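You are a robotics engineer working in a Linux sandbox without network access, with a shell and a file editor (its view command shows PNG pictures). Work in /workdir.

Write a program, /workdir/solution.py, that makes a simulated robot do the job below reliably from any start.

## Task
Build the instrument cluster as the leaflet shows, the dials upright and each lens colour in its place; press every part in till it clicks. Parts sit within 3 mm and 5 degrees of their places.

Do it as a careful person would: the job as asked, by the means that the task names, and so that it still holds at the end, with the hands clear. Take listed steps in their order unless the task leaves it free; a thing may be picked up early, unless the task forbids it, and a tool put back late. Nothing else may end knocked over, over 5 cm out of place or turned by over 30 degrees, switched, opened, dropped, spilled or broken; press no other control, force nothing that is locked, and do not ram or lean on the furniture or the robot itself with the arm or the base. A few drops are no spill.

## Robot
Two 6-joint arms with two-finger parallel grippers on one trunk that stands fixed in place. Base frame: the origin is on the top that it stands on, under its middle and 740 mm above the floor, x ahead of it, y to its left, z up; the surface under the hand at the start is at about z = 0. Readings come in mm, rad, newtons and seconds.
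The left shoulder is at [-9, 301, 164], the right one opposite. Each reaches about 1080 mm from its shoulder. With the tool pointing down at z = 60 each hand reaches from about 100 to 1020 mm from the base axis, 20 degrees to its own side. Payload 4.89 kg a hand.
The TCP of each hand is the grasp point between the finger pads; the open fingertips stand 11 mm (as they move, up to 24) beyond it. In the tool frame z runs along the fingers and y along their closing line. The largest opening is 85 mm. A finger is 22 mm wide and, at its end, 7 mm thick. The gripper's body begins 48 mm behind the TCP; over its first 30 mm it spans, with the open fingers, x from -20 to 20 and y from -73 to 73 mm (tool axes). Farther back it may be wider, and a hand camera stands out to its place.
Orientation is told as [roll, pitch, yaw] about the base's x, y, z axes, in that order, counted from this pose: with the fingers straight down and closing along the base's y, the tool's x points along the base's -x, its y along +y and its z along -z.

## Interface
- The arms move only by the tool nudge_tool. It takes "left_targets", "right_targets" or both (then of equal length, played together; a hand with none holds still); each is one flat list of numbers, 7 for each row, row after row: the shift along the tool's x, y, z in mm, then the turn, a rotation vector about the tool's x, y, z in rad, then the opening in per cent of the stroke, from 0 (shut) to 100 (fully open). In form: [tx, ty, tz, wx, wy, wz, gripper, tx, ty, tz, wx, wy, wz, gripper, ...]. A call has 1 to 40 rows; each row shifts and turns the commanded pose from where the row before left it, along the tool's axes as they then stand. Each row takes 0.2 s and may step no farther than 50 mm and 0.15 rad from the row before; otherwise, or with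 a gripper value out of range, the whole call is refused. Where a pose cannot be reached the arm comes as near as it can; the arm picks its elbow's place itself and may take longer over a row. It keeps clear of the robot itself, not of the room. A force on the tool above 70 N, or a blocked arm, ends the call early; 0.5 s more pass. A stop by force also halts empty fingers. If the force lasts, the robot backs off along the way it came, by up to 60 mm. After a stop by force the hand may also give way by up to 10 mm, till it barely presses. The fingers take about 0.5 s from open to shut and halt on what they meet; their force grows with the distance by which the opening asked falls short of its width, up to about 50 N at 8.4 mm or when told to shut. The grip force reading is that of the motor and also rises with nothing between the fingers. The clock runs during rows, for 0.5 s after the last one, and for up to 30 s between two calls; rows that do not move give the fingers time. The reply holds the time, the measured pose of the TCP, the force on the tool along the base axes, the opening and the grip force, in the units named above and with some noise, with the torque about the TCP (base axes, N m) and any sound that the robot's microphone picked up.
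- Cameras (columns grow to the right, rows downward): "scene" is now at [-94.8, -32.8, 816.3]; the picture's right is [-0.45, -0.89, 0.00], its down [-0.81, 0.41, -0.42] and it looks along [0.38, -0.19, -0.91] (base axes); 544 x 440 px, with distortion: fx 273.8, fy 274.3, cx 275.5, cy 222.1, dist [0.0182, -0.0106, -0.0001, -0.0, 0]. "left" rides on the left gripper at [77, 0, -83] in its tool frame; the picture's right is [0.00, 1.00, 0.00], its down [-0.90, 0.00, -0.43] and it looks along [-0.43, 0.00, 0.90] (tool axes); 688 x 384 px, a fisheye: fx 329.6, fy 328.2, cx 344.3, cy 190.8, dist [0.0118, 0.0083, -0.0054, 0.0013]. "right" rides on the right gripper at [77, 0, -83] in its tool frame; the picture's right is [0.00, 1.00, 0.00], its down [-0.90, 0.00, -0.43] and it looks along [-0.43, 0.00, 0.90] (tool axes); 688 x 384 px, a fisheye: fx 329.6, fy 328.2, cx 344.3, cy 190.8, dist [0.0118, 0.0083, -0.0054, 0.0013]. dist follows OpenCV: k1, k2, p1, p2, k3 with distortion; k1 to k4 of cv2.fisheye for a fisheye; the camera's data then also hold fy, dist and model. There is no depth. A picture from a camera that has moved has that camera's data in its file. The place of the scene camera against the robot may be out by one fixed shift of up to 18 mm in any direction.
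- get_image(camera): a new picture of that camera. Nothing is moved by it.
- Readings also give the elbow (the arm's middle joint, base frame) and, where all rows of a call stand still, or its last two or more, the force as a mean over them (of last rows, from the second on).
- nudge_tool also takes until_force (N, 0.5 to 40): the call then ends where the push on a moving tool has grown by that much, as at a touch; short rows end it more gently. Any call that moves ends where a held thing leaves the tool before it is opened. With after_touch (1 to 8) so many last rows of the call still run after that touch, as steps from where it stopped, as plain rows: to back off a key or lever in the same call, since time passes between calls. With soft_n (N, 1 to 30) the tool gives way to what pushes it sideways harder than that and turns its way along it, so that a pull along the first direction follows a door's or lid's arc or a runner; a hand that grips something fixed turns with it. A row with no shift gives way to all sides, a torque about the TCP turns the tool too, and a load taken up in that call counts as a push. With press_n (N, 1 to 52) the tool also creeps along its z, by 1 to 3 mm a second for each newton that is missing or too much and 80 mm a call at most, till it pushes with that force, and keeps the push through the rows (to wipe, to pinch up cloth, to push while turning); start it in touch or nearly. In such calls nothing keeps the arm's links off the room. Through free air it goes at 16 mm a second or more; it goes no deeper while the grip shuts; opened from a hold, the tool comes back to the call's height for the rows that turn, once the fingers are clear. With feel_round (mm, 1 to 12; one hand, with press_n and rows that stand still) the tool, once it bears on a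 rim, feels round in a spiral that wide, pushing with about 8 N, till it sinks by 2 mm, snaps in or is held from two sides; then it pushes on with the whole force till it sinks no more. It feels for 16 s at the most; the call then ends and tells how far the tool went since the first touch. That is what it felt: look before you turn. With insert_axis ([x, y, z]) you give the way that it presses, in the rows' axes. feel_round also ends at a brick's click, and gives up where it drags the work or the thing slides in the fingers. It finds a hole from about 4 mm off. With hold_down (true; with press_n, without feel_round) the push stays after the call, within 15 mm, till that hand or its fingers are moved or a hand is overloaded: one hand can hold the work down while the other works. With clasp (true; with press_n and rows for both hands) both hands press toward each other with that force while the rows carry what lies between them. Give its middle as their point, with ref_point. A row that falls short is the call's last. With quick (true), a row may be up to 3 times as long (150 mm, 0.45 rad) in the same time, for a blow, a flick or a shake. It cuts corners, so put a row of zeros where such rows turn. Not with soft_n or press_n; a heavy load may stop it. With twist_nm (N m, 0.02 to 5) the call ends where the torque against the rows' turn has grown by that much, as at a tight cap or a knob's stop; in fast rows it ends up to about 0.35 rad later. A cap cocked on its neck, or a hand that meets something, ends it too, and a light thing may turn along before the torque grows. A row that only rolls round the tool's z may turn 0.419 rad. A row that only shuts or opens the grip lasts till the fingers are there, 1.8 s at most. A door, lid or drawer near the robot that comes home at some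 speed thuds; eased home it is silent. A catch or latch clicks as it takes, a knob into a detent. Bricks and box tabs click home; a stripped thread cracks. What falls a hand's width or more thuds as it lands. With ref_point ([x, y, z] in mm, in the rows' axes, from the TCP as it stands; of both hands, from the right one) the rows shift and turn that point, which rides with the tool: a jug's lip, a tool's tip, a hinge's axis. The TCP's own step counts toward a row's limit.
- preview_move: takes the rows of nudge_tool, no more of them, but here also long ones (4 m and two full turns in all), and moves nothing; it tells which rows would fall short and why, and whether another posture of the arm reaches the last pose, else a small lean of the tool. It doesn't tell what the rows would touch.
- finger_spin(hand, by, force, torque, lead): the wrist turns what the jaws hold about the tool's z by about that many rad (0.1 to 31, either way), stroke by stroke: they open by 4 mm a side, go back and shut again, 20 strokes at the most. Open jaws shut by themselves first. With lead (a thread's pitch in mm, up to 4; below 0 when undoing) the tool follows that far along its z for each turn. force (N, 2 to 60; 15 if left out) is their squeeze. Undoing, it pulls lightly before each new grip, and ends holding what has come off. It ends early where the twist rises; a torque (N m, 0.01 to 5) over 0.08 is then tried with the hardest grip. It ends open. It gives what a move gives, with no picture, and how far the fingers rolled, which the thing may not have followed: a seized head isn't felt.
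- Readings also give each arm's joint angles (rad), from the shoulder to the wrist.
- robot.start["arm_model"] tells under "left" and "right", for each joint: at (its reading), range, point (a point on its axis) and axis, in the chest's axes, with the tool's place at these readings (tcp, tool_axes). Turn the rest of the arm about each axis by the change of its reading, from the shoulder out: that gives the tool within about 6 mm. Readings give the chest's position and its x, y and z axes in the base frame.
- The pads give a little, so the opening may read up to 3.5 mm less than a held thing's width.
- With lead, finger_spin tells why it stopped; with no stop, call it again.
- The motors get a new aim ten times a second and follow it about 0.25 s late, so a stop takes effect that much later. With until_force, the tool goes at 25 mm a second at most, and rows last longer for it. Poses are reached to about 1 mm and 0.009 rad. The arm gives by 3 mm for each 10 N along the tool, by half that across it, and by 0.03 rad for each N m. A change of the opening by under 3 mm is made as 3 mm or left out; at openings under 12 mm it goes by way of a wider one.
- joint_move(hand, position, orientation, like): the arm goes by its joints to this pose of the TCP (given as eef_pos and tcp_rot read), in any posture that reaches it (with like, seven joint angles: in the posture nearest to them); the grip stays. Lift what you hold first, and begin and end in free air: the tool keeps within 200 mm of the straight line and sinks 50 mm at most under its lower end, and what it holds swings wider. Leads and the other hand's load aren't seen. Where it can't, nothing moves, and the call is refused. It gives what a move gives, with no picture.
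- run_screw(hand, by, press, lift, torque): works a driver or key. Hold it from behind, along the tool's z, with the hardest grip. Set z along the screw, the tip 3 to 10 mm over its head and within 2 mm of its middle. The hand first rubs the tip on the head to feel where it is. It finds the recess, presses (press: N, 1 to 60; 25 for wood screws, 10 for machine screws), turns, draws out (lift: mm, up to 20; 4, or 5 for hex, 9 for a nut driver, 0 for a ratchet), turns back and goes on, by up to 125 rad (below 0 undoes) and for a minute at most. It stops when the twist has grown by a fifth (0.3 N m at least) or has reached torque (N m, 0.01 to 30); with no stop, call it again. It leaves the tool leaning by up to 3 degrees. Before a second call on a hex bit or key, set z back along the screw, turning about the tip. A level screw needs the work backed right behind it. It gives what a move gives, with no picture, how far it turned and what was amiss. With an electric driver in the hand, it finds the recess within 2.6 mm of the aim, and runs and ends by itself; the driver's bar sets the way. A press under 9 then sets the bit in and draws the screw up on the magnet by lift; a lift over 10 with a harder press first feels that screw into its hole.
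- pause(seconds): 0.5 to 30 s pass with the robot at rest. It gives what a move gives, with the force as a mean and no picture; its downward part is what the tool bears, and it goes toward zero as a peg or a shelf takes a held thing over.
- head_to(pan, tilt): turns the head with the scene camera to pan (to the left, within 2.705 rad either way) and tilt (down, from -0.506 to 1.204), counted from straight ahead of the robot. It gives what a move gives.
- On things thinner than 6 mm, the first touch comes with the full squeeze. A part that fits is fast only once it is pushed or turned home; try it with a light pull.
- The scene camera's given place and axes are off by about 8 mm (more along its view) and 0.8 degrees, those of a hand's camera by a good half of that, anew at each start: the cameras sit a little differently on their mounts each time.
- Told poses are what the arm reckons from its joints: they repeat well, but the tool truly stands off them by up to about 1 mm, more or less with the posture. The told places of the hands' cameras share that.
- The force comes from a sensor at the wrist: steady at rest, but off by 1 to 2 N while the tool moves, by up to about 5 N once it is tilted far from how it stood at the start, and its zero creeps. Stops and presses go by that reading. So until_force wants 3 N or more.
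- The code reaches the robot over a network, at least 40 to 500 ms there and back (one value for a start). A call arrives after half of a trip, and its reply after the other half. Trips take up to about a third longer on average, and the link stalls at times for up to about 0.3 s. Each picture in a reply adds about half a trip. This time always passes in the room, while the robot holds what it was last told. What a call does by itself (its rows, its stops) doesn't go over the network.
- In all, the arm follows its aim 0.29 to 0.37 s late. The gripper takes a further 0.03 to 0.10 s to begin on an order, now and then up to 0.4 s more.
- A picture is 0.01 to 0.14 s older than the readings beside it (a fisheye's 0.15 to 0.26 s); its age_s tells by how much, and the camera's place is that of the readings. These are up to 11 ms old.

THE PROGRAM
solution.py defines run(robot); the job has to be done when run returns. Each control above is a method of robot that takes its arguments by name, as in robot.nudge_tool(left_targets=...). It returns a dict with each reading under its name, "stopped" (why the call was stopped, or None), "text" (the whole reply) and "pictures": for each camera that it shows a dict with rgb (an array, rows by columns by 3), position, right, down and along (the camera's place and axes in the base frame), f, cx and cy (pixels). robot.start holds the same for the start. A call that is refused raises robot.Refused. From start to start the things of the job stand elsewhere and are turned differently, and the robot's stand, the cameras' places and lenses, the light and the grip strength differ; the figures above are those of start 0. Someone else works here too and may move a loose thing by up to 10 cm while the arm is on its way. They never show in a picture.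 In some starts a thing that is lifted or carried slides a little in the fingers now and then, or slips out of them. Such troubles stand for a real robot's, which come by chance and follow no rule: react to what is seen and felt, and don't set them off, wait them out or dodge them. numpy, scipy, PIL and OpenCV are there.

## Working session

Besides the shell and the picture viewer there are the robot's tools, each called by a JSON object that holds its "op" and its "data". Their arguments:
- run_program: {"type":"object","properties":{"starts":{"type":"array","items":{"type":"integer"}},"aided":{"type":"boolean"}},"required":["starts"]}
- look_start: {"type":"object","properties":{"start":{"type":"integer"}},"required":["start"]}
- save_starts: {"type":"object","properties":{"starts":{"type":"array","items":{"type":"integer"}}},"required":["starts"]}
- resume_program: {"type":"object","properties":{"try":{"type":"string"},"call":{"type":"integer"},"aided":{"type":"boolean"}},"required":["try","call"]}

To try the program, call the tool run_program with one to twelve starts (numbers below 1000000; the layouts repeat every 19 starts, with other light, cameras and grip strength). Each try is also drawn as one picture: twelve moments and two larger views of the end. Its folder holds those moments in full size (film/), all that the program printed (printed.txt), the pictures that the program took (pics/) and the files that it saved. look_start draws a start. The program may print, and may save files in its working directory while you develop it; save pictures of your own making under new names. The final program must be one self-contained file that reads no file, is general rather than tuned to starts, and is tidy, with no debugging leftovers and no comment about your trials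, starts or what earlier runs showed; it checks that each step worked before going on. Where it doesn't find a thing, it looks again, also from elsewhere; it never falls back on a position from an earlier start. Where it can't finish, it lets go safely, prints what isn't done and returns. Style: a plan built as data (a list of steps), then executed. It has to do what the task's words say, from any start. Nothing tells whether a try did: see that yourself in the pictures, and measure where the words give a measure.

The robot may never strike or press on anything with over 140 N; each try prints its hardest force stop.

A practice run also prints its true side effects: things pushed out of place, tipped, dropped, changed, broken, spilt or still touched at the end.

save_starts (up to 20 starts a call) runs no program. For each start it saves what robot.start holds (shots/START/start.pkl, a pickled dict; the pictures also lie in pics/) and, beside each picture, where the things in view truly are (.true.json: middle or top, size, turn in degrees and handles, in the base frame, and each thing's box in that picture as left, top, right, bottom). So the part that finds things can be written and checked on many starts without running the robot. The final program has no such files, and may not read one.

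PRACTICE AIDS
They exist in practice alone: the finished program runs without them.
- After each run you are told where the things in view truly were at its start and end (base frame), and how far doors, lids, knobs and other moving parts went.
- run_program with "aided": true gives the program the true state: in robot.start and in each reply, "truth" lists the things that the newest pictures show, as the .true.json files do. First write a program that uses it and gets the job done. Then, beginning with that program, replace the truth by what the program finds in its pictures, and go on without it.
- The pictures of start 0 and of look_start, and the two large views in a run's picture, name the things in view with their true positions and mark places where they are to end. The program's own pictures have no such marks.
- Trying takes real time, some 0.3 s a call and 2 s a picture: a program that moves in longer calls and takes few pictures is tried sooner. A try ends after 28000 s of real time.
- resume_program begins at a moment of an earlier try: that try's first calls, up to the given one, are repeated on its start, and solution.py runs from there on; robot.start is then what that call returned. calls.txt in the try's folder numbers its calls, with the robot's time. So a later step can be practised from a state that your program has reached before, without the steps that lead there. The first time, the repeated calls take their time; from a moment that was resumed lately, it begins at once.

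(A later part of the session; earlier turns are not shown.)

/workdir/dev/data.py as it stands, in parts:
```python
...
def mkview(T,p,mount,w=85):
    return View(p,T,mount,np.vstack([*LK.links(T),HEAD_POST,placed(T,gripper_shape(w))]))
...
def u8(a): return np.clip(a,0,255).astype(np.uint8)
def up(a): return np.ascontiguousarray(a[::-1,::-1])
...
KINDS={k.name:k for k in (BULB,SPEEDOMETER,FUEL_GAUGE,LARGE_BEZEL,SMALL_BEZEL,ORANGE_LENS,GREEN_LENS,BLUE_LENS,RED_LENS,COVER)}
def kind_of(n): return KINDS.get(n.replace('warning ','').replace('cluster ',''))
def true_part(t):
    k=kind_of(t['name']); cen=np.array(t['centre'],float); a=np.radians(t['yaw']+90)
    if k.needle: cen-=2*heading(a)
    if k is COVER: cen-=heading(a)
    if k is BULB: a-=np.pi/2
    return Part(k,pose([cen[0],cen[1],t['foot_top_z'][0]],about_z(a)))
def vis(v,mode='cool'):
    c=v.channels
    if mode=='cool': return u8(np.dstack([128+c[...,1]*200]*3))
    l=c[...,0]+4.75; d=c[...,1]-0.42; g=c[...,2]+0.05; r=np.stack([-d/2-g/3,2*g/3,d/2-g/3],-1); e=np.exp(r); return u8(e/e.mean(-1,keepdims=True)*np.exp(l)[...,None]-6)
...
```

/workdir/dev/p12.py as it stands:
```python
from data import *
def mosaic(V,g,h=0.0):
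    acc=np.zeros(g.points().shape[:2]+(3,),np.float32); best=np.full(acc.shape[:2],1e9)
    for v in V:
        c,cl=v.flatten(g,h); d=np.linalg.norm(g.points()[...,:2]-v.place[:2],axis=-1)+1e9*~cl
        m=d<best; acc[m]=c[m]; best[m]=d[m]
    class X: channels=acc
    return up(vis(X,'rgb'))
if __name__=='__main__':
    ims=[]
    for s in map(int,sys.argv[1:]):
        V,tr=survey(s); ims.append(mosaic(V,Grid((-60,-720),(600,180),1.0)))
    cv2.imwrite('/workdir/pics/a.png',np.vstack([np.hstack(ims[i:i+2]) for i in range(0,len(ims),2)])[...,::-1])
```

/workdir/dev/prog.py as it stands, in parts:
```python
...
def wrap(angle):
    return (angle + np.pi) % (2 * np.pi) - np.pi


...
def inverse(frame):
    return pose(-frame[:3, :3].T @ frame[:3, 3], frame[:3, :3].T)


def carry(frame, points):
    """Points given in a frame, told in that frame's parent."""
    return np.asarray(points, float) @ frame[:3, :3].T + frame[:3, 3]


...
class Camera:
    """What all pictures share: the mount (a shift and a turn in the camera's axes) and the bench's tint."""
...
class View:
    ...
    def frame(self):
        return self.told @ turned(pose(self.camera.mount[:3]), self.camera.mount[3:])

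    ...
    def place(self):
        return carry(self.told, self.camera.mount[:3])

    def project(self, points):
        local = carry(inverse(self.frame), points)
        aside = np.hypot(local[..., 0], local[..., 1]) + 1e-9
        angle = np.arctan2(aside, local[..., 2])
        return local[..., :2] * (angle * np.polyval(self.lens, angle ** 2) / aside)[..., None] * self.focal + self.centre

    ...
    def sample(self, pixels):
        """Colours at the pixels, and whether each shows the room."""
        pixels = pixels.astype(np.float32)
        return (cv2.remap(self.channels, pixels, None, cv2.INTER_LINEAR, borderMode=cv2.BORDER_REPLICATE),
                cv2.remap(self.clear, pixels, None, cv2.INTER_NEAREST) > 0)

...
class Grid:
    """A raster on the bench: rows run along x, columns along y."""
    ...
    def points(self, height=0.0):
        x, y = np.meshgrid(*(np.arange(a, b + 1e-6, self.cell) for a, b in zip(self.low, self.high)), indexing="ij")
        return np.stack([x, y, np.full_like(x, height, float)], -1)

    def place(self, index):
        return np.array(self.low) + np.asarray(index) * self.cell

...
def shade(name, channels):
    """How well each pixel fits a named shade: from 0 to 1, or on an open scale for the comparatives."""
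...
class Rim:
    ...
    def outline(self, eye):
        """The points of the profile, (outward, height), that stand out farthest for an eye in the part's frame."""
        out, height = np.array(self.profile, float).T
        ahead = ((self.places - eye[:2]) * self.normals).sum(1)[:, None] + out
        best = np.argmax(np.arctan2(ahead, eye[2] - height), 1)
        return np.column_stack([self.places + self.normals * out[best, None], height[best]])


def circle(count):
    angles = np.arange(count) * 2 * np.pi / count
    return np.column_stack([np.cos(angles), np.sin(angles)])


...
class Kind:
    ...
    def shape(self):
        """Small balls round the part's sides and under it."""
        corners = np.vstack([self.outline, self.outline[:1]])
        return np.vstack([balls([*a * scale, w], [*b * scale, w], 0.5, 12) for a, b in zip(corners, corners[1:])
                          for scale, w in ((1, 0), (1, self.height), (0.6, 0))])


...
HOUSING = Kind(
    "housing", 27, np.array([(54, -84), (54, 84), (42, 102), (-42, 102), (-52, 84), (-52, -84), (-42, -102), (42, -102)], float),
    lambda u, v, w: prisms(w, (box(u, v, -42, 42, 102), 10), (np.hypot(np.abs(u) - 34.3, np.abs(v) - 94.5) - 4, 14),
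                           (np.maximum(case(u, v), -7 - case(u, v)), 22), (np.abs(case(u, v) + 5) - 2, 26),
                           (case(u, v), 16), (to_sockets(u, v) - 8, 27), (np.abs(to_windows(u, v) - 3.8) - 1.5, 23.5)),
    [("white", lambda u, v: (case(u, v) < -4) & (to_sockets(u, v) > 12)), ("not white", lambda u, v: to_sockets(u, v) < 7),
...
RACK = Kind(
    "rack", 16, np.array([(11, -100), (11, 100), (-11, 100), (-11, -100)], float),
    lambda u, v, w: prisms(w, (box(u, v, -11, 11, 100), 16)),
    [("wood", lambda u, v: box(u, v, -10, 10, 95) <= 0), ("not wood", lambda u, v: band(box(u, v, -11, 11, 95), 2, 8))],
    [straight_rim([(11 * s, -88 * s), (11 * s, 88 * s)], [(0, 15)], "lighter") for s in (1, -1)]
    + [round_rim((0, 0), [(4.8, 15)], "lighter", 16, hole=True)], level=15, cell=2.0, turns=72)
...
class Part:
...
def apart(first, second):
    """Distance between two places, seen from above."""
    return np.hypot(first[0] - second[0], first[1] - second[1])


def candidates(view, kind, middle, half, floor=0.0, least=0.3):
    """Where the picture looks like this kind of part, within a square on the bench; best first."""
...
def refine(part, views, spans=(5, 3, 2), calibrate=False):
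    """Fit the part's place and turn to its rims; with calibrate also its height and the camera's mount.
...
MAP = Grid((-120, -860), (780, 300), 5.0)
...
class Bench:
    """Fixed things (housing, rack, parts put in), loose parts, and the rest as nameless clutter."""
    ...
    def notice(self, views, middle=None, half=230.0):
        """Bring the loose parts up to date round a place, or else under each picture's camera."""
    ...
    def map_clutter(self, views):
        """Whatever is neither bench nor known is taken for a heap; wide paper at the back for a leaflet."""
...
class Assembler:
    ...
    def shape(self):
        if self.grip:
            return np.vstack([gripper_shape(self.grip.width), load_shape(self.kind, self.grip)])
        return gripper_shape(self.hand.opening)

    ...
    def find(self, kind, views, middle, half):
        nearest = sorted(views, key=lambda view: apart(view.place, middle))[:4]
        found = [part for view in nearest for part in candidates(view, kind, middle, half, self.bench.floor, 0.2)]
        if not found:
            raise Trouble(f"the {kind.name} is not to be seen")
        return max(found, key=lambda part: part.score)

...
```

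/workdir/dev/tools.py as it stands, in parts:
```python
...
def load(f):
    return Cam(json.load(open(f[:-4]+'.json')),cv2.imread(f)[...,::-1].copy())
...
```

{"op": "run_program", "data": {"starts": [38,39,40,41,42,43,44,45,46,47], "aided": true}}

```text
start 38: the program ran to its end; ended at 96 s after 74 calls; force stops 0; side effects: none; picture: runs/018_start38/film.png
truly, at the start (base frame, mm): warning bulb middle [368.0, 99.0, 6.0], turned -45.0 degrees; warning bulb middle [354.0, -319.0, 6.0], turned 156.0 degrees; warning bulb middle [412.0, -371.0, 6.0], turned 52.0 degrees; warning bulb middle [448.0, -488.0, 6.0], turned -88.0 degrees; warning bulb middle [399.0, -438.0, 6.0], turned 173.0 degrees; speedometer middle [99.0, -220.0, 13.0], turned 104.0 degrees; fuel gauge middle [254.0, -45.0, 13.0], turned -24.0 degrees; cluster cover middle [224.0, -412.0, 20.0], turned -90.0 degrees; large bezel middle [138.0, -1.0, 7.0], turned -162.0 degrees; small bezel middle [372.0, -30.0, 7.0], turned -131.0 degrees; orange lens middle [189.0, -70.0, 8.0], turned 28.0 degrees; green lens middle [381.0, -257.0, 8.0], turned -155.0 degrees; blue lens middle [369.0, -201.0, 8.0], turned 49.0 degrees; red lens middle [350.0, -465.0, 8.0], turned 76.0 degrees; orange lens middle [59.0, -290.0, 8.0], turned -147.0 degrees; leaflet middle [578.0, -147.0, 133.0], turned -88.0 degrees
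truly, at the end (base frame, mm): warning bulb middle [368.0, 99.0, 6.0], turned -45.0 degrees; warning bulb middle [354.0, -319.0, 6.0], turned 156.0 degrees; warning bulb middle [412.0, -371.0, 6.0], turned 52.0 degrees; warning bulb middle [448.0, -488.0, 6.0], turned -88.0 degrees; warning bulb middle [399.0, -438.0, 6.0], turned 173.0 degrees; speedometer middle [99.0, -220.0, 13.0], turned 104.0 degrees; fuel gauge middle [254.0, -45.0, 13.0], turned -24.0 degrees; cluster cover middle [224.0, -412.0, 20.0], turned -90.0 degrees; large bezel middle [138.0, -1.0, 7.0], turned -162.0 degrees; small bezel middle [372.0, -30.0, 7.0], turned -131.0 degrees; orange lens middle [189.0, -70.0, 8.0], turned 28.0 degrees; green lens middle [381.0, -257.0, 8.0], turned -155.0 degrees; blue lens middle [369.0, -201.0, 8.0], turned 49.0 degrees; orange lens middle [59.0, -290.0, 8.0], turned -147.0 degrees; leaflet middle [557.0, 385.0, 133.0], turned -90.0 degrees; leaflet middle [578.0, -147.0, 133.0], turned -88.0 degrees
18 [ 287.9 -205.1    0.9] [ 5.46700e+00 -3.57300e+01 -1.16376e+02 -1.40000e-02  6.00000e-03
  0.00000e+00] 28

start 39: the program ran to its end; ended at 94 s after 72 calls; force stops 0; side effects: none; picture: runs/018_start39/film.png
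truly, at the start (base frame, mm): warning bulb middle [372.0, -549.0, 6.0], turned 87.0 degrees; warning bulb middle [137.0, -163.0, 6.0], turned -65.0 degrees; warning bulb middle [178.0, -226.0, 6.0], turned 170.0 degrees; warning bulb middle [222.0, -374.0, 6.0], turned 46.0 degrees; warning bulb middle [131.0, -326.0, 6.0], turned -70.0 degrees; speedometer middle [221.0, -161.0, 13.0], turned -116.0 degrees; fuel gauge middle [340.0, -258.0, 13.0], turned 54.0 degrees; cluster cover middle [107.0, -567.0, 20.0], turned 175.0 degrees; large bezel middle [338.0, -163.0, 7.0], turned 163.0 degrees; small bezel middle [387.0, -409.0, 7.0], turned -114.0 degrees; orange lens middle [124.0, -281.0, 8.0], turned -69.0 degrees; green lens middle [345.0, -588.0, 8.0], turned -179.0 degrees; blue lens middle [268.0, -647.0, 8.0], turned 17.0 degrees; red lens middle [397.0, -659.0, 8.0], turned 10.0 degrees; orange lens middle [421.0, -545.0, 8.0], turned -163.0 degrees; leaflet middle [557.0, 185.0, 133.0], turned -90.0 degrees
truly, at the end (base frame, mm): warning bulb middle [372.0, -549.0, 6.0], turned 87.0 degrees; warning bulb middle [137.0, -163.0, 6.0], turned -65.0 degrees; warning bulb middle [178.0, -226.0, 6.0], turned 170.0 degrees; warning bulb middle [222.0, -374.0, 6.0], turned 46.0 degrees; warning bulb middle [131.0, -326.0, 6.0], turned -70.0 degrees; speedometer middle [221.0, -161.0, 13.0], turned -116.0 degrees; fuel gauge middle [340.0, -258.0, 13.0], turned 54.0 degrees; cluster cover middle [107.0, -567.0, 20.0], turned 175.0 degrees; large bezel middle [338.0, -163.0, 7.0], turned 163.0 degrees; small bezel middle [387.0, -409.0, 7.0], turned -114.0 degrees; orange lens middle [124.0, -281.0, 8.0], turned -69.0 degrees; green lens middle [345.0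, -588.0, 8.0], turned -179.0 degrees; blue lens middle [268.0, -647.0, 8.0], turned 17.0 degrees; red lens middle [397.0, -659.0, 8.0], turned 10.0 degrees; orange lens middle [421.0, -545.0, 8.0], turned -163.0 degrees; leaflet middle [565.0, -422.0, 133.0], turned -92.0 degrees
17 [ 288.5 -405.4    1. ] [-3.09900e+00 -3.30410e+01 -1.07405e+02 -5.00000e-03 -7.00000e-03
  5.00000e-03] 26

start 40: the program ran to its end; ended at 97 s after 74 calls; force stops 0; side effects: none; picture: runs/018_start40/film.png
truly, at the start (base frame, mm): warning bulb middle [472.0, -354.0, 6.0], turned 105.0 degrees; warning bulb middle [422.0, -107.0, 6.0], turned 116.0 degrees; warning bulb middle [420.0, -185.0, 6.0], turned -116.0 degrees; warning bulb middle [398.0, -23.0, 6.0], turned 162.0 degrees; warning bulb middle [279.0, -321.0, 6.0], turned 104.0 degrees; speedometer middle [197.0, -91.0, 13.0], turned -88.0 degrees; fuel gauge middle [492.0, 24.0, 13.0], turned -100.0 degrees; cluster cover middle [252.0, -460.0, 20.0], turned 123.0 degrees; large bezel middle [250.0, 8.0, 7.0], turned -43.0 degrees; small bezel middle [324.0, -96.0, 7.0], turned -130.0 degrees; orange lens middle [423.0, -241.0, 8.0], turned -146.0 degrees; green lens middle [477.0, -296.0, 8.0], turned 73.0 degrees; blue lens middle [157.0, -214.0, 8.0], turned 38.0 degrees; red lens middle [508.0, -504.0, 8.0], turned 154.0 degrees; orange lens middle [435.0, -403.0, 8.0], turned -113.0 degrees; friction plate middle [408.0, -635.0, 12.0], turned -90.0 degrees
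truly, at the end (base frame, mm): warning bulb middle [472.0, -354.0, 6.0], turned 105.0 degrees; warning bulb middle [422.0, -107.0, 6.0], turned 116.0 degrees; warning bulb middle [420.0, -185.0, 6.0], turned -116.0 degrees; warning bulb middle [398.0, -23.0, 6.0], turned 162.0 degrees; warning bulb middle [279.0, -321.0, 6.0], turned 104.0 degrees; speedometer middle [197.0, -91.0, 13.0], turned -88.0 degrees; fuel gauge middle [492.0, 24.0, 13.0], turned -100.0 degrees; cluster cover middle [252.0, -460.0, 20.0], turned 123.0 degrees; large bezel middle [250.0, 8.0, 7.0], turned -43.0 degrees; small bezel middle [324.0, -96.0, 7.0], turned -130.0 degrees; orange lens middle [423.0, -241.0, 8.0], turned -146.0 degrees; green lens middle [477.0, -296.0, 8.0], turned 73.0 degrees; blue lens middle [157.0, -214.0, 8.0], turned 38.0 degrees; red lens middle [508.0, -504.0, 8.0], turned 154.0 degrees; orange lens middle [435.0, -403.0, 8.0], turned -113.0 degrees; leaflet middle [616.0, -243.0, 133.0], turned -88.0 degrees
18 [ 338.1 -255.     0.9] [ 7.26000e-01 -3.60300e+01 -1.03916e+02 -3.00000e-03  3.00000e-03
 -1.00000e-03] 28

start 41: the program ran to its end; ended at 80 s after 74 calls; force stops 0; side effects: none; picture: runs/018_start41/film.png
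truly, at the start (base frame, mm): warning bulb middle [271.0, -221.0, 6.0], turned -144.0 degrees; warning bulb middle [182.0, -126.0, 6.0], turned 10.0 degrees; warning bulb middle [313.0, -121.0, 6.0], turned 28.0 degrees; warning bulb middle [272.0, -266.0, 6.0], turned -171.0 degrees; warning bulb middle [431.0, -140.0, 6.0], turned -6.0 degrees; speedometer middle [230.0, 47.0, 13.0], turned -71.0 degrees; fuel gauge middle [413.0, -64.0, 13.0], turned -79.0 degrees; cluster cover middle [226.0, -470.0, 20.0], turned -154.0 degrees; large bezel middle [326.0, -24.0, 7.0], turned -86.0 degrees; small bezel middle [135.0, -208.0, 7.0], turned 133.0 degrees; orange lens middle [430.0, -207.0, 8.0], turned 115.0 degrees; green lens middle [384.0, -414.0, 8.0], turned -32.0 degrees; blue lens middle [123.0, -290.0, 8.0], turned -139.0 degrees; red lens middle [450.0, -256.0, 8.0], turned 45.0 degrees; orange lens middle [470.0, -380.0, 8.0], turned 124.0 degrees; leaflet middle [615.0, -270.0, 133.0], turned -90.0 degrees
truly, at the end (base frame, mm): warning bulb middle [271.0, -221.0, 6.0], turned -144.0 degrees; warning bulb middle [182.0, -126.0, 6.0], turned 10.0 degrees; warning bulb middle [313.0, -121.0, 6.0], turned 28.0 degrees; warning bulb middle [272.0, -266.0, 6.0], turned -171.0 degrees; warning bulb middle [431.0, -140.0, 6.0], turned -6.0 degrees; speedometer middle [230.0, 47.0, 13.0], turned -71.0 degrees; fuel gauge middle [413.0, -64.0, 13.0], turned -79.0 degrees; cluster cover middle [226.0, -470.0, 20.0], turned -154.0 degrees; large bezel middle [326.0, -24.0, 7.0], turned -86.0 degrees; small bezel middle [135.0, -208.0, 7.0], turned 133.0 degrees; orange lens middle [430.0, -207.0, 8.0], turned 115.0 degrees; green lens middle [384.0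, -414.0, 8.0], turned -32.0 degrees; blue lens middle [123.0, -290.0, 8.0], turned -139.0 degrees; red lens middle [450.0, -256.0, 8.0], turned 45.0 degrees; orange lens middle [470.0, -380.0, 8.0], turned 124.0 degrees; leaflet middle [615.0, -270.0, 133.0], turned -90.0 degrees
18 [ 338.3 -255.     1.1] [-2.17200e+00 -3.64880e+01 -1.09371e+02  1.00000e-03  9.00000e-03
 -1.00000e-03] 34

start 42: the program ran to its end; ended at 79 s after 74 calls; force stops 0; side effects: none; picture: runs/018_start42/film.png
truly, at the start (base frame, mm): warning bulb middle [473.0, -341.0, 6.0], turned -93.0 degrees; warning bulb middle [439.0, -194.0, 6.0], turned 142.0 degrees; warning bulb middle [105.0, -231.0, 6.0], turned -17.0 degrees; warning bulb middle [155.0, -270.0, 6.0], turned -141.0 degrees; warning bulb middle [187.0, -107.0, 6.0], turned 96.0 degrees; speedometer middle [226.0, 12.0, 13.0], turned -152.0 degrees; fuel gauge middle [316.0, 4.0, 13.0], turned 137.0 degrees; cluster cover middle [296.0, -454.0, 20.0], turned -98.0 degrees; large bezel middle [440.0, -70.0, 7.0], turned 114.0 degrees; small bezel middle [98.0, -169.0, 7.0], turned -138.0 degrees; orange lens middle [319.0, -70.0, 8.0], turned -90.0 degrees; green lens middle [167.0, -513.0, 8.0], turned -13.0 degrees; blue lens middle [256.0, -332.0, 8.0], turned 113.0 degrees; red lens middle [455.0, -271.0, 8.0], turned -29.0 degrees; orange lens middle [447.0, -436.0, 8.0], turned -110.0 degrees; leaflet middle [609.0, -251.0, 133.0], turned -86.0 degrees
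truly, at the end (base frame, mm): warning bulb middle [473.0, -341.0, 6.0], turned -93.0 degrees; warning bulb middle [439.0, -194.0, 6.0], turned 142.0 degrees; warning bulb middle [105.0, -231.0, 6.0], turned -17.0 degrees; warning bulb middle [155.0, -270.0, 6.0], turned -141.0 degrees; warning bulb middle [187.0, -107.0, 6.0], turned 96.0 degrees; speedometer middle [226.0, 12.0, 13.0], turned -152.0 degrees; fuel gauge middle [316.0, 4.0, 13.0], turned 137.0 degrees; cluster cover middle [296.0, -454.0, 20.0], turned -98.0 degrees; large bezel middle [440.0, -70.0, 7.0], turned 114.0 degrees; small bezel middle [98.0, -169.0, 7.0], turned -138.0 degrees; orange lens middle [319.0, -70.0, 8.0], turned -90.0 degrees; green lens middle [167.0, -513.0, 8.0], turned -13.0 degrees; blue lens middle [256.0, -332.0, 8.0], turned 113.0 degrees; red lens middle [455.0, -271.0, 8.0], turned -29.0 degrees; orange lens middle [447.0, -436.0, 8.0], turned -110.0 degrees; leaflet middle [609.0, -251.0, 133.0], turned -86.0 degrees
18 [ 338.  -254.6    0.9] [ 3.3420e+00 -3.4684e+01 -1.0932e+02 -1.0000e-02 -3.0000e-03  8.0000e-03] 30

start 43: the program ran to its end; ended at 96 s after 74 calls; force stops 0; side effects: none; picture: runs/018_start43/film.png
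truly, at the start (base frame, mm): warning bulb middle [414.0, -70.0, 6.0], turned 108.0 degrees; warning bulb middle [200.0, -293.0, 6.0], turned 103.0 degrees; warning bulb middle [244.0, -69.0, 6.0], turned -20.0 degrees; warning bulb middle [427.0, -136.0, 6.0], turned 33.0 degrees; warning bulb middle [195.0, -477.0, 6.0], turned -141.0 degrees; speedometer middle [221.0, -164.0, 13.0], turned -164.0 degrees; fuel gauge middle [257.0, -268.0, 13.0], turned 158.0 degrees; cluster cover middle [282.0, -522.0, 20.0], turned -92.0 degrees; large bezel middle [345.0, -162.0, 7.0], turned 82.0 degrees; small bezel middle [426.0, -242.0, 7.0], turned 54.0 degrees; orange lens middle [284.0, -170.0, 8.0], turned -77.0 degrees; green lens middle [379.0, -434.0, 8.0], turned -113.0 degrees; blue lens middle [155.0, -308.0, 8.0], turned 48.0 degrees; red lens middle [496.0, -506.0, 8.0], turned 18.0 degrees; orange lens middle [434.0, -432.0, 8.0], turned -36.0 degrees; clutch spring middle [285.0, -791.0, 12.0], turned -90.0 degrees
truly, at the end (base frame, mm): warning bulb middle [414.0, -70.0, 6.0], turned 108.0 degrees; warning bulb middle [200.0, -293.0, 6.0], turned 103.0 degrees; warning bulb middle [244.0, -69.0, 6.0], turned -20.0 degrees; warning bulb middle [427.0, -136.0, 6.0], turned 33.0 degrees; warning bulb middle [195.0, -477.0, 6.0], turned -141.0 degrees; speedometer middle [221.0, -164.0, 13.0], turned -164.0 degrees; fuel gauge middle [257.0, -268.0, 13.0], turned 158.0 degrees; cluster cover middle [282.0, -522.0, 20.0], turned -92.0 degrees; large bezel middle [345.0, -162.0, 7.0], turned 82.0 degrees; small bezel middle [426.0, -242.0, 7.0], turned 54.0 degrees; orange lens middle [284.0, -170.0, 8.0], turned -77.0 degrees; green lens middle [379.0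, -434.0, 8.0], turned -113.0 degrees; blue lens middle [155.0, -308.0, 8.0], turned 48.0 degrees; red lens middle [496.0, -506.0, 8.0], turned 18.0 degrees; orange lens middle [434.0, -432.0, 8.0], turned -36.0 degrees; leaflet middle [606.0, -258.0, 133.0], turned -90.0 degrees
18 [ 337.7 -304.8    0.9] [ 2.59500e+00 -3.37980e+01 -1.06808e+02 -5.00000e-03  9.00000e-03
 -5.00000e-03] 30

start 44: the program ran to its end; ended at 90 s after 74 calls; force stops 0; side effects: none; picture: runs/018_start44/film.png
truly, at the start (base frame, mm): warning bulb middle [319.0, -131.0, 6.0], turned -156.0 degrees; warning bulb middle [416.0, -217.0, 6.0], turned 112.0 degrees; warning bulb middle [189.0, -337.0, 6.0], turned -8.0 degrees; warning bulb middle [256.0, -336.0, 6.0], turned -100.0 degrees; warning bulb middle [339.0, -565.0, 6.0], turned -85.0 degrees; speedometer middle [128.0, -114.0, 13.0], turned 83.0 degrees; fuel gauge middle [468.0, -259.0, 13.0], turned -172.0 degrees; cluster cover middle [218.0, -553.0, 20.0], turned -45.0 degrees; large bezel middle [449.0, -355.0, 7.0], turned 160.0 degrees; small bezel middle [320.0, -189.0, 7.0], turned 13.0 degrees; orange lens middle [455.0, -525.0, 8.0], turned 30.0 degrees; green lens middle [396.0, -529.0, 8.0], turned 12.0 degrees; blue lens middle [463.0, -572.0, 8.0], turned -109.0 degrees; red lens middle [138.0, -309.0, 8.0], turned 129.0 degrees; orange lens middle [420.0, -613.0, 8.0], turned -105.0 degrees; lifter plate middle [138.0, -846.0, 13.0], turned -90.0 degrees
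truly, at the end (base frame, mm): warning bulb middle [319.0, -131.0, 6.0], turned -156.0 degrees; warning bulb middle [416.0, -217.0, 6.0], turned 112.0 degrees; warning bulb middle [189.0, -337.0, 6.0], turned -8.0 degrees; warning bulb middle [256.0, -336.0, 6.0], turned -100.0 degrees; warning bulb middle [339.0, -565.0, 6.0], turned -85.0 degrees; speedometer middle [128.0, -114.0, 13.0], turned 83.0 degrees; fuel gauge middle [468.0, -259.0, 13.0], turned -172.0 degrees; cluster cover middle [218.0, -553.0, 20.0], turned -45.0 degrees; large bezel middle [449.0, -355.0, 7.0], turned 160.0 degrees; small bezel middle [320.0, -189.0, 7.0], turned 13.0 degrees; orange lens middle [455.0, -525.0, 8.0], turned 30.0 degrees; green lens middle [396.0, -529.0, 8.0], turned 12.0 degrees; blue lens middle [463.0, -572.0, 8.0], turned -109.0 degrees; red lens middle [138.0, -309.0, 8.0], turned 129.0 degrees; orange lens middle [420.0, -613.0, 8.0], turned -105.0 degrees; leaflet middle [609.0, -383.0, 133.0], turned -91.0 degrees
18 [ 337.7 -355.     1. ] [-3.1240e+00 -3.4137e+01 -1.0597e+02 -1.1000e-02 -9.0000e-03  8.0000e-03] 29

start 45: the program ran to its end; ended at 82 s after 74 calls; force stops 0; side effects: none; picture: runs/018_start45/film.png
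truly, at the start (base frame, mm): warning bulb middle [254.0, -77.0, 6.0], turned -51.0 degrees; warning bulb middle [257.0, -347.0, 6.0], turned 150.0 degrees; warning bulb middle [307.0, -102.0, 6.0], turned 29.0 degrees; warning bulb middle [169.0, -329.0, 6.0], turned -93.0 degrees; warning bulb middle [195.0, -386.0, 6.0], turned -102.0 degrees; speedometer middle [125.0, -21.0, 13.0], turned -143.0 degrees; fuel gauge middle [444.0, -109.0, 13.0], turned -24.0 degrees; cluster cover middle [280.0, -462.0, 20.0], turned -91.0 degrees; large bezel middle [118.0, -232.0, 7.0], turned -43.0 degrees; small bezel middle [432.0, -221.0, 7.0], turned -81.0 degrees; orange lens middle [442.0, -425.0, 8.0], turned -49.0 degrees; green lens middle [153.0, -384.0, 8.0], turned -134.0 degrees; blue lens middle [461.0, -301.0, 8.0], turned 42.0 degrees; red lens middle [272.0, -220.0, 8.0], turned -39.0 degrees; orange lens middle [429.0, -375.0, 8.0], turned 27.0 degrees; leaflet middle [608.0, -210.0, 133.0], turned -92.0 degrees
truly, at the end (base frame, mm): warning bulb middle [254.0, -77.0, 6.0], turned -51.0 degrees; warning bulb middle [257.0, -347.0, 6.0], turned 150.0 degrees; warning bulb middle [307.0, -102.0, 6.0], turned 29.0 degrees; warning bulb middle [169.0, -329.0, 6.0], turned -93.0 degrees; warning bulb middle [195.0, -386.0, 6.0], turned -102.0 degrees; speedometer middle [125.0, -21.0, 13.0], turned -143.0 degrees; fuel gauge middle [444.0, -109.0, 13.0], turned -24.0 degrees; cluster cover middle [280.0, -462.0, 20.0], turned -91.0 degrees; large bezel middle [118.0, -232.0, 7.0], turned -43.0 degrees; small bezel middle [432.0, -221.0, 7.0], turned -81.0 degrees; orange lens middle [442.0, -425.0, 8.0], turned -49.0 degrees; green lens middle [153.0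, -384.0, 8.0], turned -134.0 degrees; blue lens middle [461.0, -301.0, 8.0], turned 42.0 degrees; red lens middle [272.0, -220.0, 8.0], turned -39.0 degrees; orange lens middle [429.0, -375.0, 8.0], turned 27.0 degrees; leaflet middle [608.0, -210.0, 133.0], turned -92.0 degrees
18 [ 338.1 -255.1    0.8] [-2.3630e+00 -3.9403e+01 -9.4552e+01 -1.0000e-02  1.0000e-03  7.0000e-03] 29

start 46: the program ran to its end; ended at 82 s after 74 calls; force stops 0; side effects: none; picture: runs/018_start46/film.png
truly, at the start (base frame, mm): warning bulb middle [450.0, -268.0, 6.0], turned -133.0 degrees; warning bulb middle [250.0, -333.0, 6.0], turned 77.0 degrees; warning bulb middle [329.0, -65.0, 6.0], turned -62.0 degrees; warning bulb middle [179.0, -308.0, 6.0], turned 164.0 degrees; speedometer middle [210.0, -85.0, 13.0], turned -179.0 degrees; fuel gauge middle [440.0, 12.0, 13.0], turned 13.0 degrees; cluster cover middle [211.0, -461.0, 20.0], turned -125.0 degrees; large bezel middle [110.0, -19.0, 7.0], turned 40.0 degrees; small bezel middle [414.0, -86.0, 7.0], turned 152.0 degrees; orange lens middle [153.0, -223.0, 8.0], turned -123.0 degrees; green lens middle [443.0, -379.0, 8.0], turned 109.0 degrees; blue lens middle [252.0, -229.0, 8.0], turned -13.0 degrees; red lens middle [383.0, -494.0, 8.0], turned -39.0 degrees; orange lens middle [422.0, -437.0, 8.0], turned 14.0 degrees; leaflet middle [599.0, -245.0, 133.0], turned -90.0 degrees; clutch spring middle [337.0, -741.0, 12.0], turned -90.0 degrees
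truly, at the end (base frame, mm): warning bulb middle [132.0, -281.0, 6.0], turned -135.0 degrees; warning bulb middle [450.0, -268.0, 6.0], turned -133.0 degrees; warning bulb middle [250.0, -333.0, 6.0], turned 77.0 degrees; warning bulb middle [329.0, -65.0, 6.0], turned -62.0 degrees; warning bulb middle [179.0, -308.0, 6.0], turned 164.0 degrees; speedometer middle [210.0, -85.0, 13.0], turned -179.0 degrees; fuel gauge middle [440.0, 12.0, 13.0], turned 13.0 degrees; cluster cover middle [211.0, -461.0, 20.0], turned -125.0 degrees; large bezel middle [110.0, -19.0, 7.0], turned 40.0 degrees; small bezel middle [414.0, -86.0, 7.0], turned 152.0 degrees; orange lens middle [153.0, -223.0, 8.0], turned -123.0 degrees; green lens middle [443.0, -379.0, 8.0], turned 109.0 degrees; blue lens middle [252.0, -229.0, 8.0], turned -13.0 degrees; red lens middle [383.0, -494.0, 8.0], turned -39.0 degrees; orange lens middle [422.0, -437.0, 8.0], turned 14.0 degrees; leaflet middle [599.0, -245.0, 133.0], turned -90.0 degrees
18 [ 337.6 -254.2    1. ] [-1.41900e+00 -3.58810e+01 -1.05963e+02 -5.00000e-03  4.00000e-03
 -1.40000e-02] 30

start 47: the program ran to its end; ended at 81 s after 74 calls; force stops 0; side effects: none; picture: runs/018_start47/film.png
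truly, at the start (base frame, mm): warning bulb middle [185.0, -194.0, 6.0], turned 46.0 degrees; warning bulb middle [400.0, 0.0, 6.0], turned 134.0 degrees; warning bulb middle [188.0, -339.0, 6.0], turned 37.0 degrees; warning bulb middle [149.0, 13.0, 6.0], turned 3.0 degrees; speedometer middle [266.0, -82.0, 13.0], turned 173.0 degrees; fuel gauge middle [229.0, 63.0, 13.0], turned -147.0 degrees; cluster cover middle [231.0, -456.0, 20.0], turned 18.0 degrees; large bezel middle [466.0, -149.0, 7.0], turned 25.0 degrees; small bezel middle [163.0, -130.0, 7.0], turned -9.0 degrees; orange lens middle [480.0, -387.0, 8.0], turned 8.0 degrees; green lens middle [263.0, -348.0, 8.0], turned -143.0 degrees; blue lens middle [433.0, -216.0, 8.0], turned -178.0 degrees; red lens middle [442.0, -261.0, 8.0], turned -61.0 degrees; orange lens middle [379.0, -96.0, 8.0], turned 19.0 degrees; leaflet middle [625.0, -283.0, 133.0], turned -92.0 degrees; footrest nut middle [313.0, 85.0, 7.0], turned -90.0 degrees
truly, at the end (base frame, mm): warning bulb middle [185.0, -194.0, 6.0], turned 46.0 degrees; warning bulb middle [400.0, 0.0, 6.0], turned 134.0 degrees; warning bulb middle [188.0, -339.0, 6.0], turned 37.0 degrees; warning bulb middle [76.0, -274.0, 6.0], turned 81.0 degrees; warning bulb middle [149.0, 13.0, 6.0], turned 3.0 degrees; speedometer middle [266.0, -82.0, 13.0], turned 173.0 degrees; fuel gauge middle [229.0, 63.0, 13.0], turned -147.0 degrees; cluster cover middle [231.0, -456.0, 20.0], turned 18.0 degrees; large bezel middle [466.0, -149.0, 7.0], turned 25.0 degrees; small bezel middle [163.0, -130.0, 7.0], turned -9.0 degrees; orange lens middle [480.0, -387.0, 8.0], turned 8.0 degrees; green lens middle [263.0, -348.0, 8.0], turned -143.0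 degrees; blue lens middle [433.0, -216.0, 8.0], turned -178.0 degrees; red lens middle [442.0, -261.0, 8.0], turned -61.0 degrees; orange lens middle [379.0, -96.0, 8.0], turned 19.0 degrees; leaflet middle [625.0, -283.0, 133.0], turned -92.0 degrees
18 [ 338.6 -254.4    0.8] [-1.43000e-01 -3.44990e+01 -1.04617e+02 -0.00000e+00 -3.00000e-03
  3.00000e-03] 39
```

```bash
cd /workdir/dev; cat >> data.py <<'E'
def prep_file(s):
    return sorted(glob.glob(f'/workdir/runs/*_start{s}/prep.pkl'))[-1]
def prep(s):
    """views (calibrated), truth, housing"""
    o=pickle.load(open(prep_file(s),'rb')); m=Camera(); V=[mkview(x[0],x[1],m,round(x[3])) for x in o]; tr={}
    for x in o:
        t=x[2]; t=t['things'] if isinstance(t,dict) else t
        for y in t or []: tr[(y['name'],tuple(y['centre']))]=y
    a=Assembler.__new__(Assembler); a.bench=Bench(); f=f'/tmp/cal{s}.pkl'
    if os.path.exists(f): m.mount,F,RF=pickle.load(open(f,'rb'))
    else:
        H=a.find(HOUSING,V[:9],np.array([320.,-280]),200); refine(H,V[:9],(8,5)); refine(H,V,(14,9,5,3,2,2),True); F=H.frame; a.bench.floor=F[2,3]
        R=a.find(RACK,V[:9],H.place-[110,0,0],80); refine(R,V[:9]); RF=R.frame; pickle.dump((m.mount,F,RF),open(f,'wb'))
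    a.bench.floor=F[2,3]; a.bench.fixed=[Part(HOUSING,F),Part(RACK,RF)]
    return V,list(tr.values()),a.bench
E
cat > q9.py <<'E'
from data import *
from multiprocessing import Pool
from p12 import mosaic
cv2.setNumThreads(1)
def one(s):
    V,tr,b=prep(s); b.notice(V); b.map_clutter(V)
    T=[true_part(t) for t in tr if kind_of(t['name'])]; out=[]; used=[]
    for t in T:
        m=[p for p in b.loose if p.kind is t.kind and apart(p.place,t.place)<8]; used+=m
        out.append((t.kind.name,m[0].score if m else 0,apart(m[0].place,t.place) if m else 0,abs(wrap(m[0].yaw-t.yaw))*(t.kind.turns>1 or bool(t.kind.needle)) if m else 0,s))
    fp=[(p.kind.name,round(float(p.score),2),s,p.place[:2].round().astype(int).tolist()) for p in b.loose if p not in used]
    g=Grid((-60,-720),(600,180),1.5); im=mosaic(V[:9],g).copy(); P=lambda q:(int((180-q[1])/1.5),int((600-q[0])/1.5))
    cl=ndimage.map_coordinates(b.clutter,((g.points(4.)-[*MAP.low,0])/5).reshape(-1,3).T,order=1).reshape(im.shape[:2])
    im[up(cl)<0,0]=255
    cl=ndimage.map_coordinates(b.clutter,((g.points(80.)-[*MAP.low,0])/5).reshape(-1,3).T,order=1).reshape(im.shape[:2])
    im[up(cl)<0,1]=0
    for p in b.fixed+b.loose: cv2.polylines(im,[np.array([P(q) for q in carry(p.frame,p.kind.outline@np.eye(2,3))])],True,(0,255,255) if p in used or p in b.fixed else (255,0,255),1)
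    return out,fp,im
if __name__=='__main__':
    R=Pool(2).map(one,list(map(int,sys.argv[1:])))
    for k in KINDS:
        v=np.array([o[1:] for r in R for o in r[0] if o[0]==k]); print(k,'low',[(round(float(a[0]),2),int(a[3])) for a in v[np.argsort(v[:,0])[:4]]],'err',np.percentile(v[:,1],[50,100]).round(1),'yaw',np.sort(v[:,2])[-2:].round(2))
    fp=[f for r in R for f in r[1]]; print(len(fp),sorted(fp,key=lambda f:-f[1])[:8])
    ims=[r[2] for r in R][:9]; ims+=[ims[0]*0]*(9-len(ims))
    cv2.imwrite('/workdir/pics/a.png',np.vstack([np.hstack(ims[i:i+3]) for i in range(0,9,3)])[...,::-1])
E
time python3 q9.py 38 39 40 41 42 43 44 45 46 47
```

```text
bulb low [(0.72, 39), (0.73, 40), (0.86, 38), (0.86, 41)] err [0.6 1.4] yaw [0.07 0.12]
speedometer low [(0.96, 43), (0.98, 38), (0.98, 42), (0.98, 47)] err [0.6 1.2] yaw [0.01 0.01]
fuel gauge low [(0.96, 46), (0.97, 43), (0.97, 42), (0.98, 39)] err [0.7 1.4] yaw [0.02 0.04]
large bezel low [(0.0, 38), (0.77, 46), (0.96, 47), (1.0, 39)] err [0.4 0.9] yaw [0. 0.]
small bezel low [(0.0, 45), (0.0, 43), (0.93, 46), (0.97, 44)] err [0.3 1. ] yaw [0. 0.]
orange lens low [(0.49, 44), (0.61, 38), (0.62, 44), (0.64, 47)] err [0.9 2.3] yaw [0. 0.]
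green lens low [(0.94, 45), (0.95, 39), (0.96, 38), (0.96, 44)] err [0.7 1.4] yaw [0. 0.]
blue lens low [(0.67, 47), (0.73, 38), (0.79, 41), (0.83, 44)] err [0.9 1.6] yaw [0. 0.]
red lens low [(0.93, 45), (0.95, 47), (0.97, 42), (0.98, 38)] err [0.6 1. ] yaw [0. 0.]
cover low [(0.62, 47), (0.66, 43), (0.69, 46), (0.71, 45)] err [0.7 1.8] yaw [0.01 0.01]
155 [('fuel gauge', 0.75, 43, [426, -232]), ('bulb', 0.56, 46, [308, 138]), ('bulb', 0.55, 44, [303, 101]), ('bulb', 0.54, 41, [309, 138]), ('fuel gauge', 0.54, 45, [431, -212]), ('bulb', 0.53, 45, [307, 78]), ('bulb', 0.52, 43, [303, 150]), ('bulb', 0.52, 44, [321, -16])]
real	3m11.246s
user	5m15.105s
sys	0m1.933s
```

View /workdir/pics/a.png

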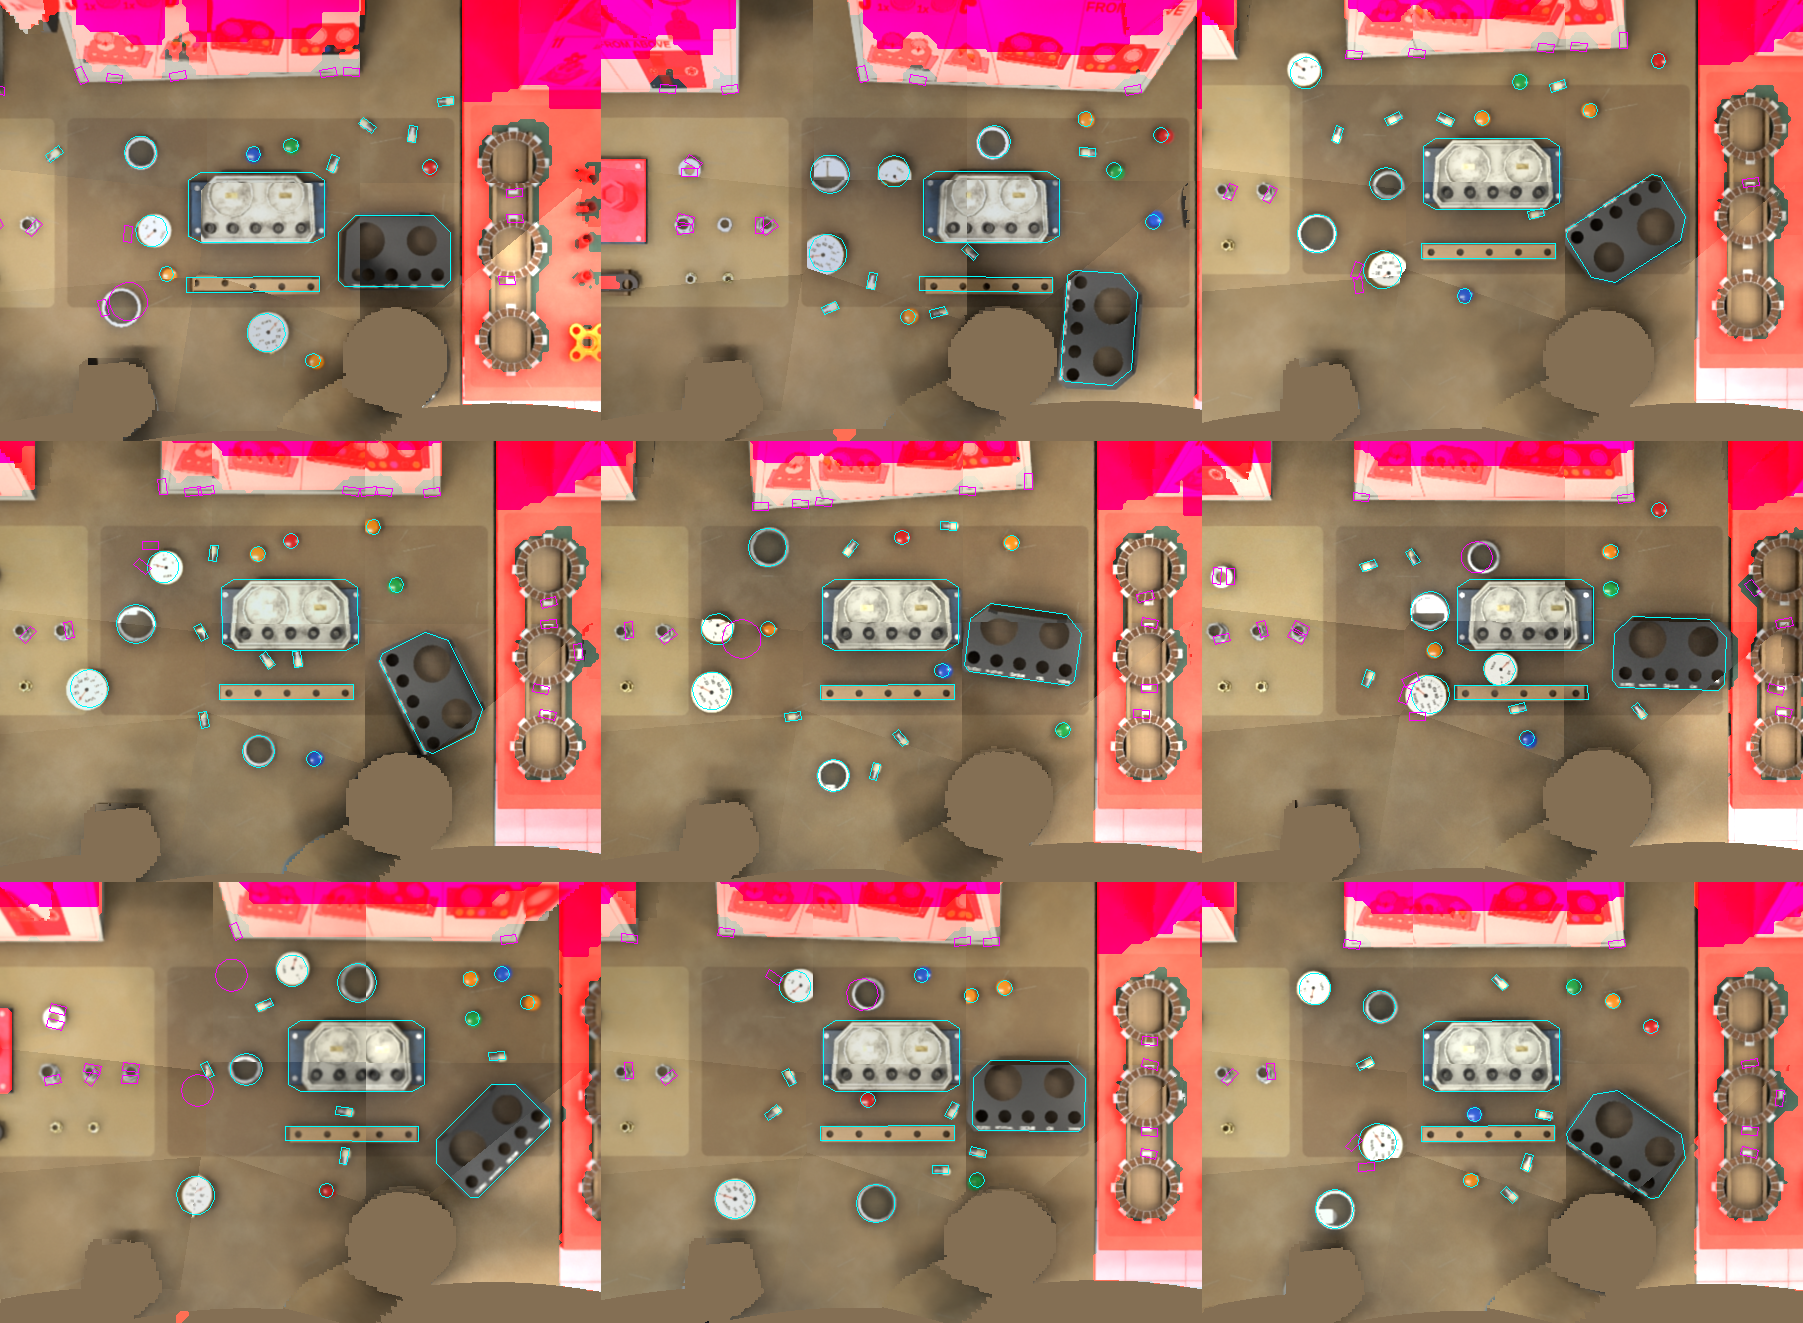

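```bash
cd /workdir/dev; cat > q10.py <<'E'
from data import *
ims=[]
for s in (38,44,47,41):
    V,tr,b=prep(s)
    for t in [true_part(t) for t in tr if t['name'] in('orange lens','blue lens')]:
        t.frame[2,3]=b.floor
        vs=[v for v in V if v.sample(v.project(t.place+[0,0,8])[None,None])[1].all()]
        for v in sorted(vs,key=lambda v:np.linalg.norm(v.place-t.place)+2*apart(v.place,t.place))[:1]:
            c=v.project(t.place+[0,0,8]); h=330/np.linalg.norm(v.place-t.place)*20; g=(np.stack(np.meshgrid(np.linspace(-h,h,150),np.linspace(-h,h,150)),-1)+c).astype('f4')
            ch=cv2.remap(v.channels,g,None,cv2.INTER_CUBIC)
            class X: channels=ch
            row=[vis(X,'rgb'),u8(np.dstack([shade(t.kind.name[:-5],ch)*255]*3)),u8(np.dstack([128+ch[...,1]*100]*3)),u8(np.dstack([128+ch[...,0]*150]*3))]
            pts=v.project(carry(t.frame,t.kind.rims[0].outline(carry(inverse(t.frame),v.place))))
            for im in row:
                for q in pts: cv2.circle(im,tuple(int(x) for x in ((q-c+h)/(2*h)*149).round()),1,(0,255,0),-1)
            cand=candidates(v,t.kind,t.place,10,b.floor,0.1); sc=cand[0].score if cand else 0; sh=refine(cand[0],[v]) if cand else 0
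            cv2.putText(row[0],'%d %.2f %.2f'%(s,sc,sh),(2,12),0,0.45,(255,255,255)); ims.append(np.hstack(row))
cv2.imwrite('/workdir/pics/a.png',np.vstack([np.hstack(ims[i:i+3]) for i in range(0,12,3)])[...,::-1])
E
python3 q10.py
```

```text
(no output)
```

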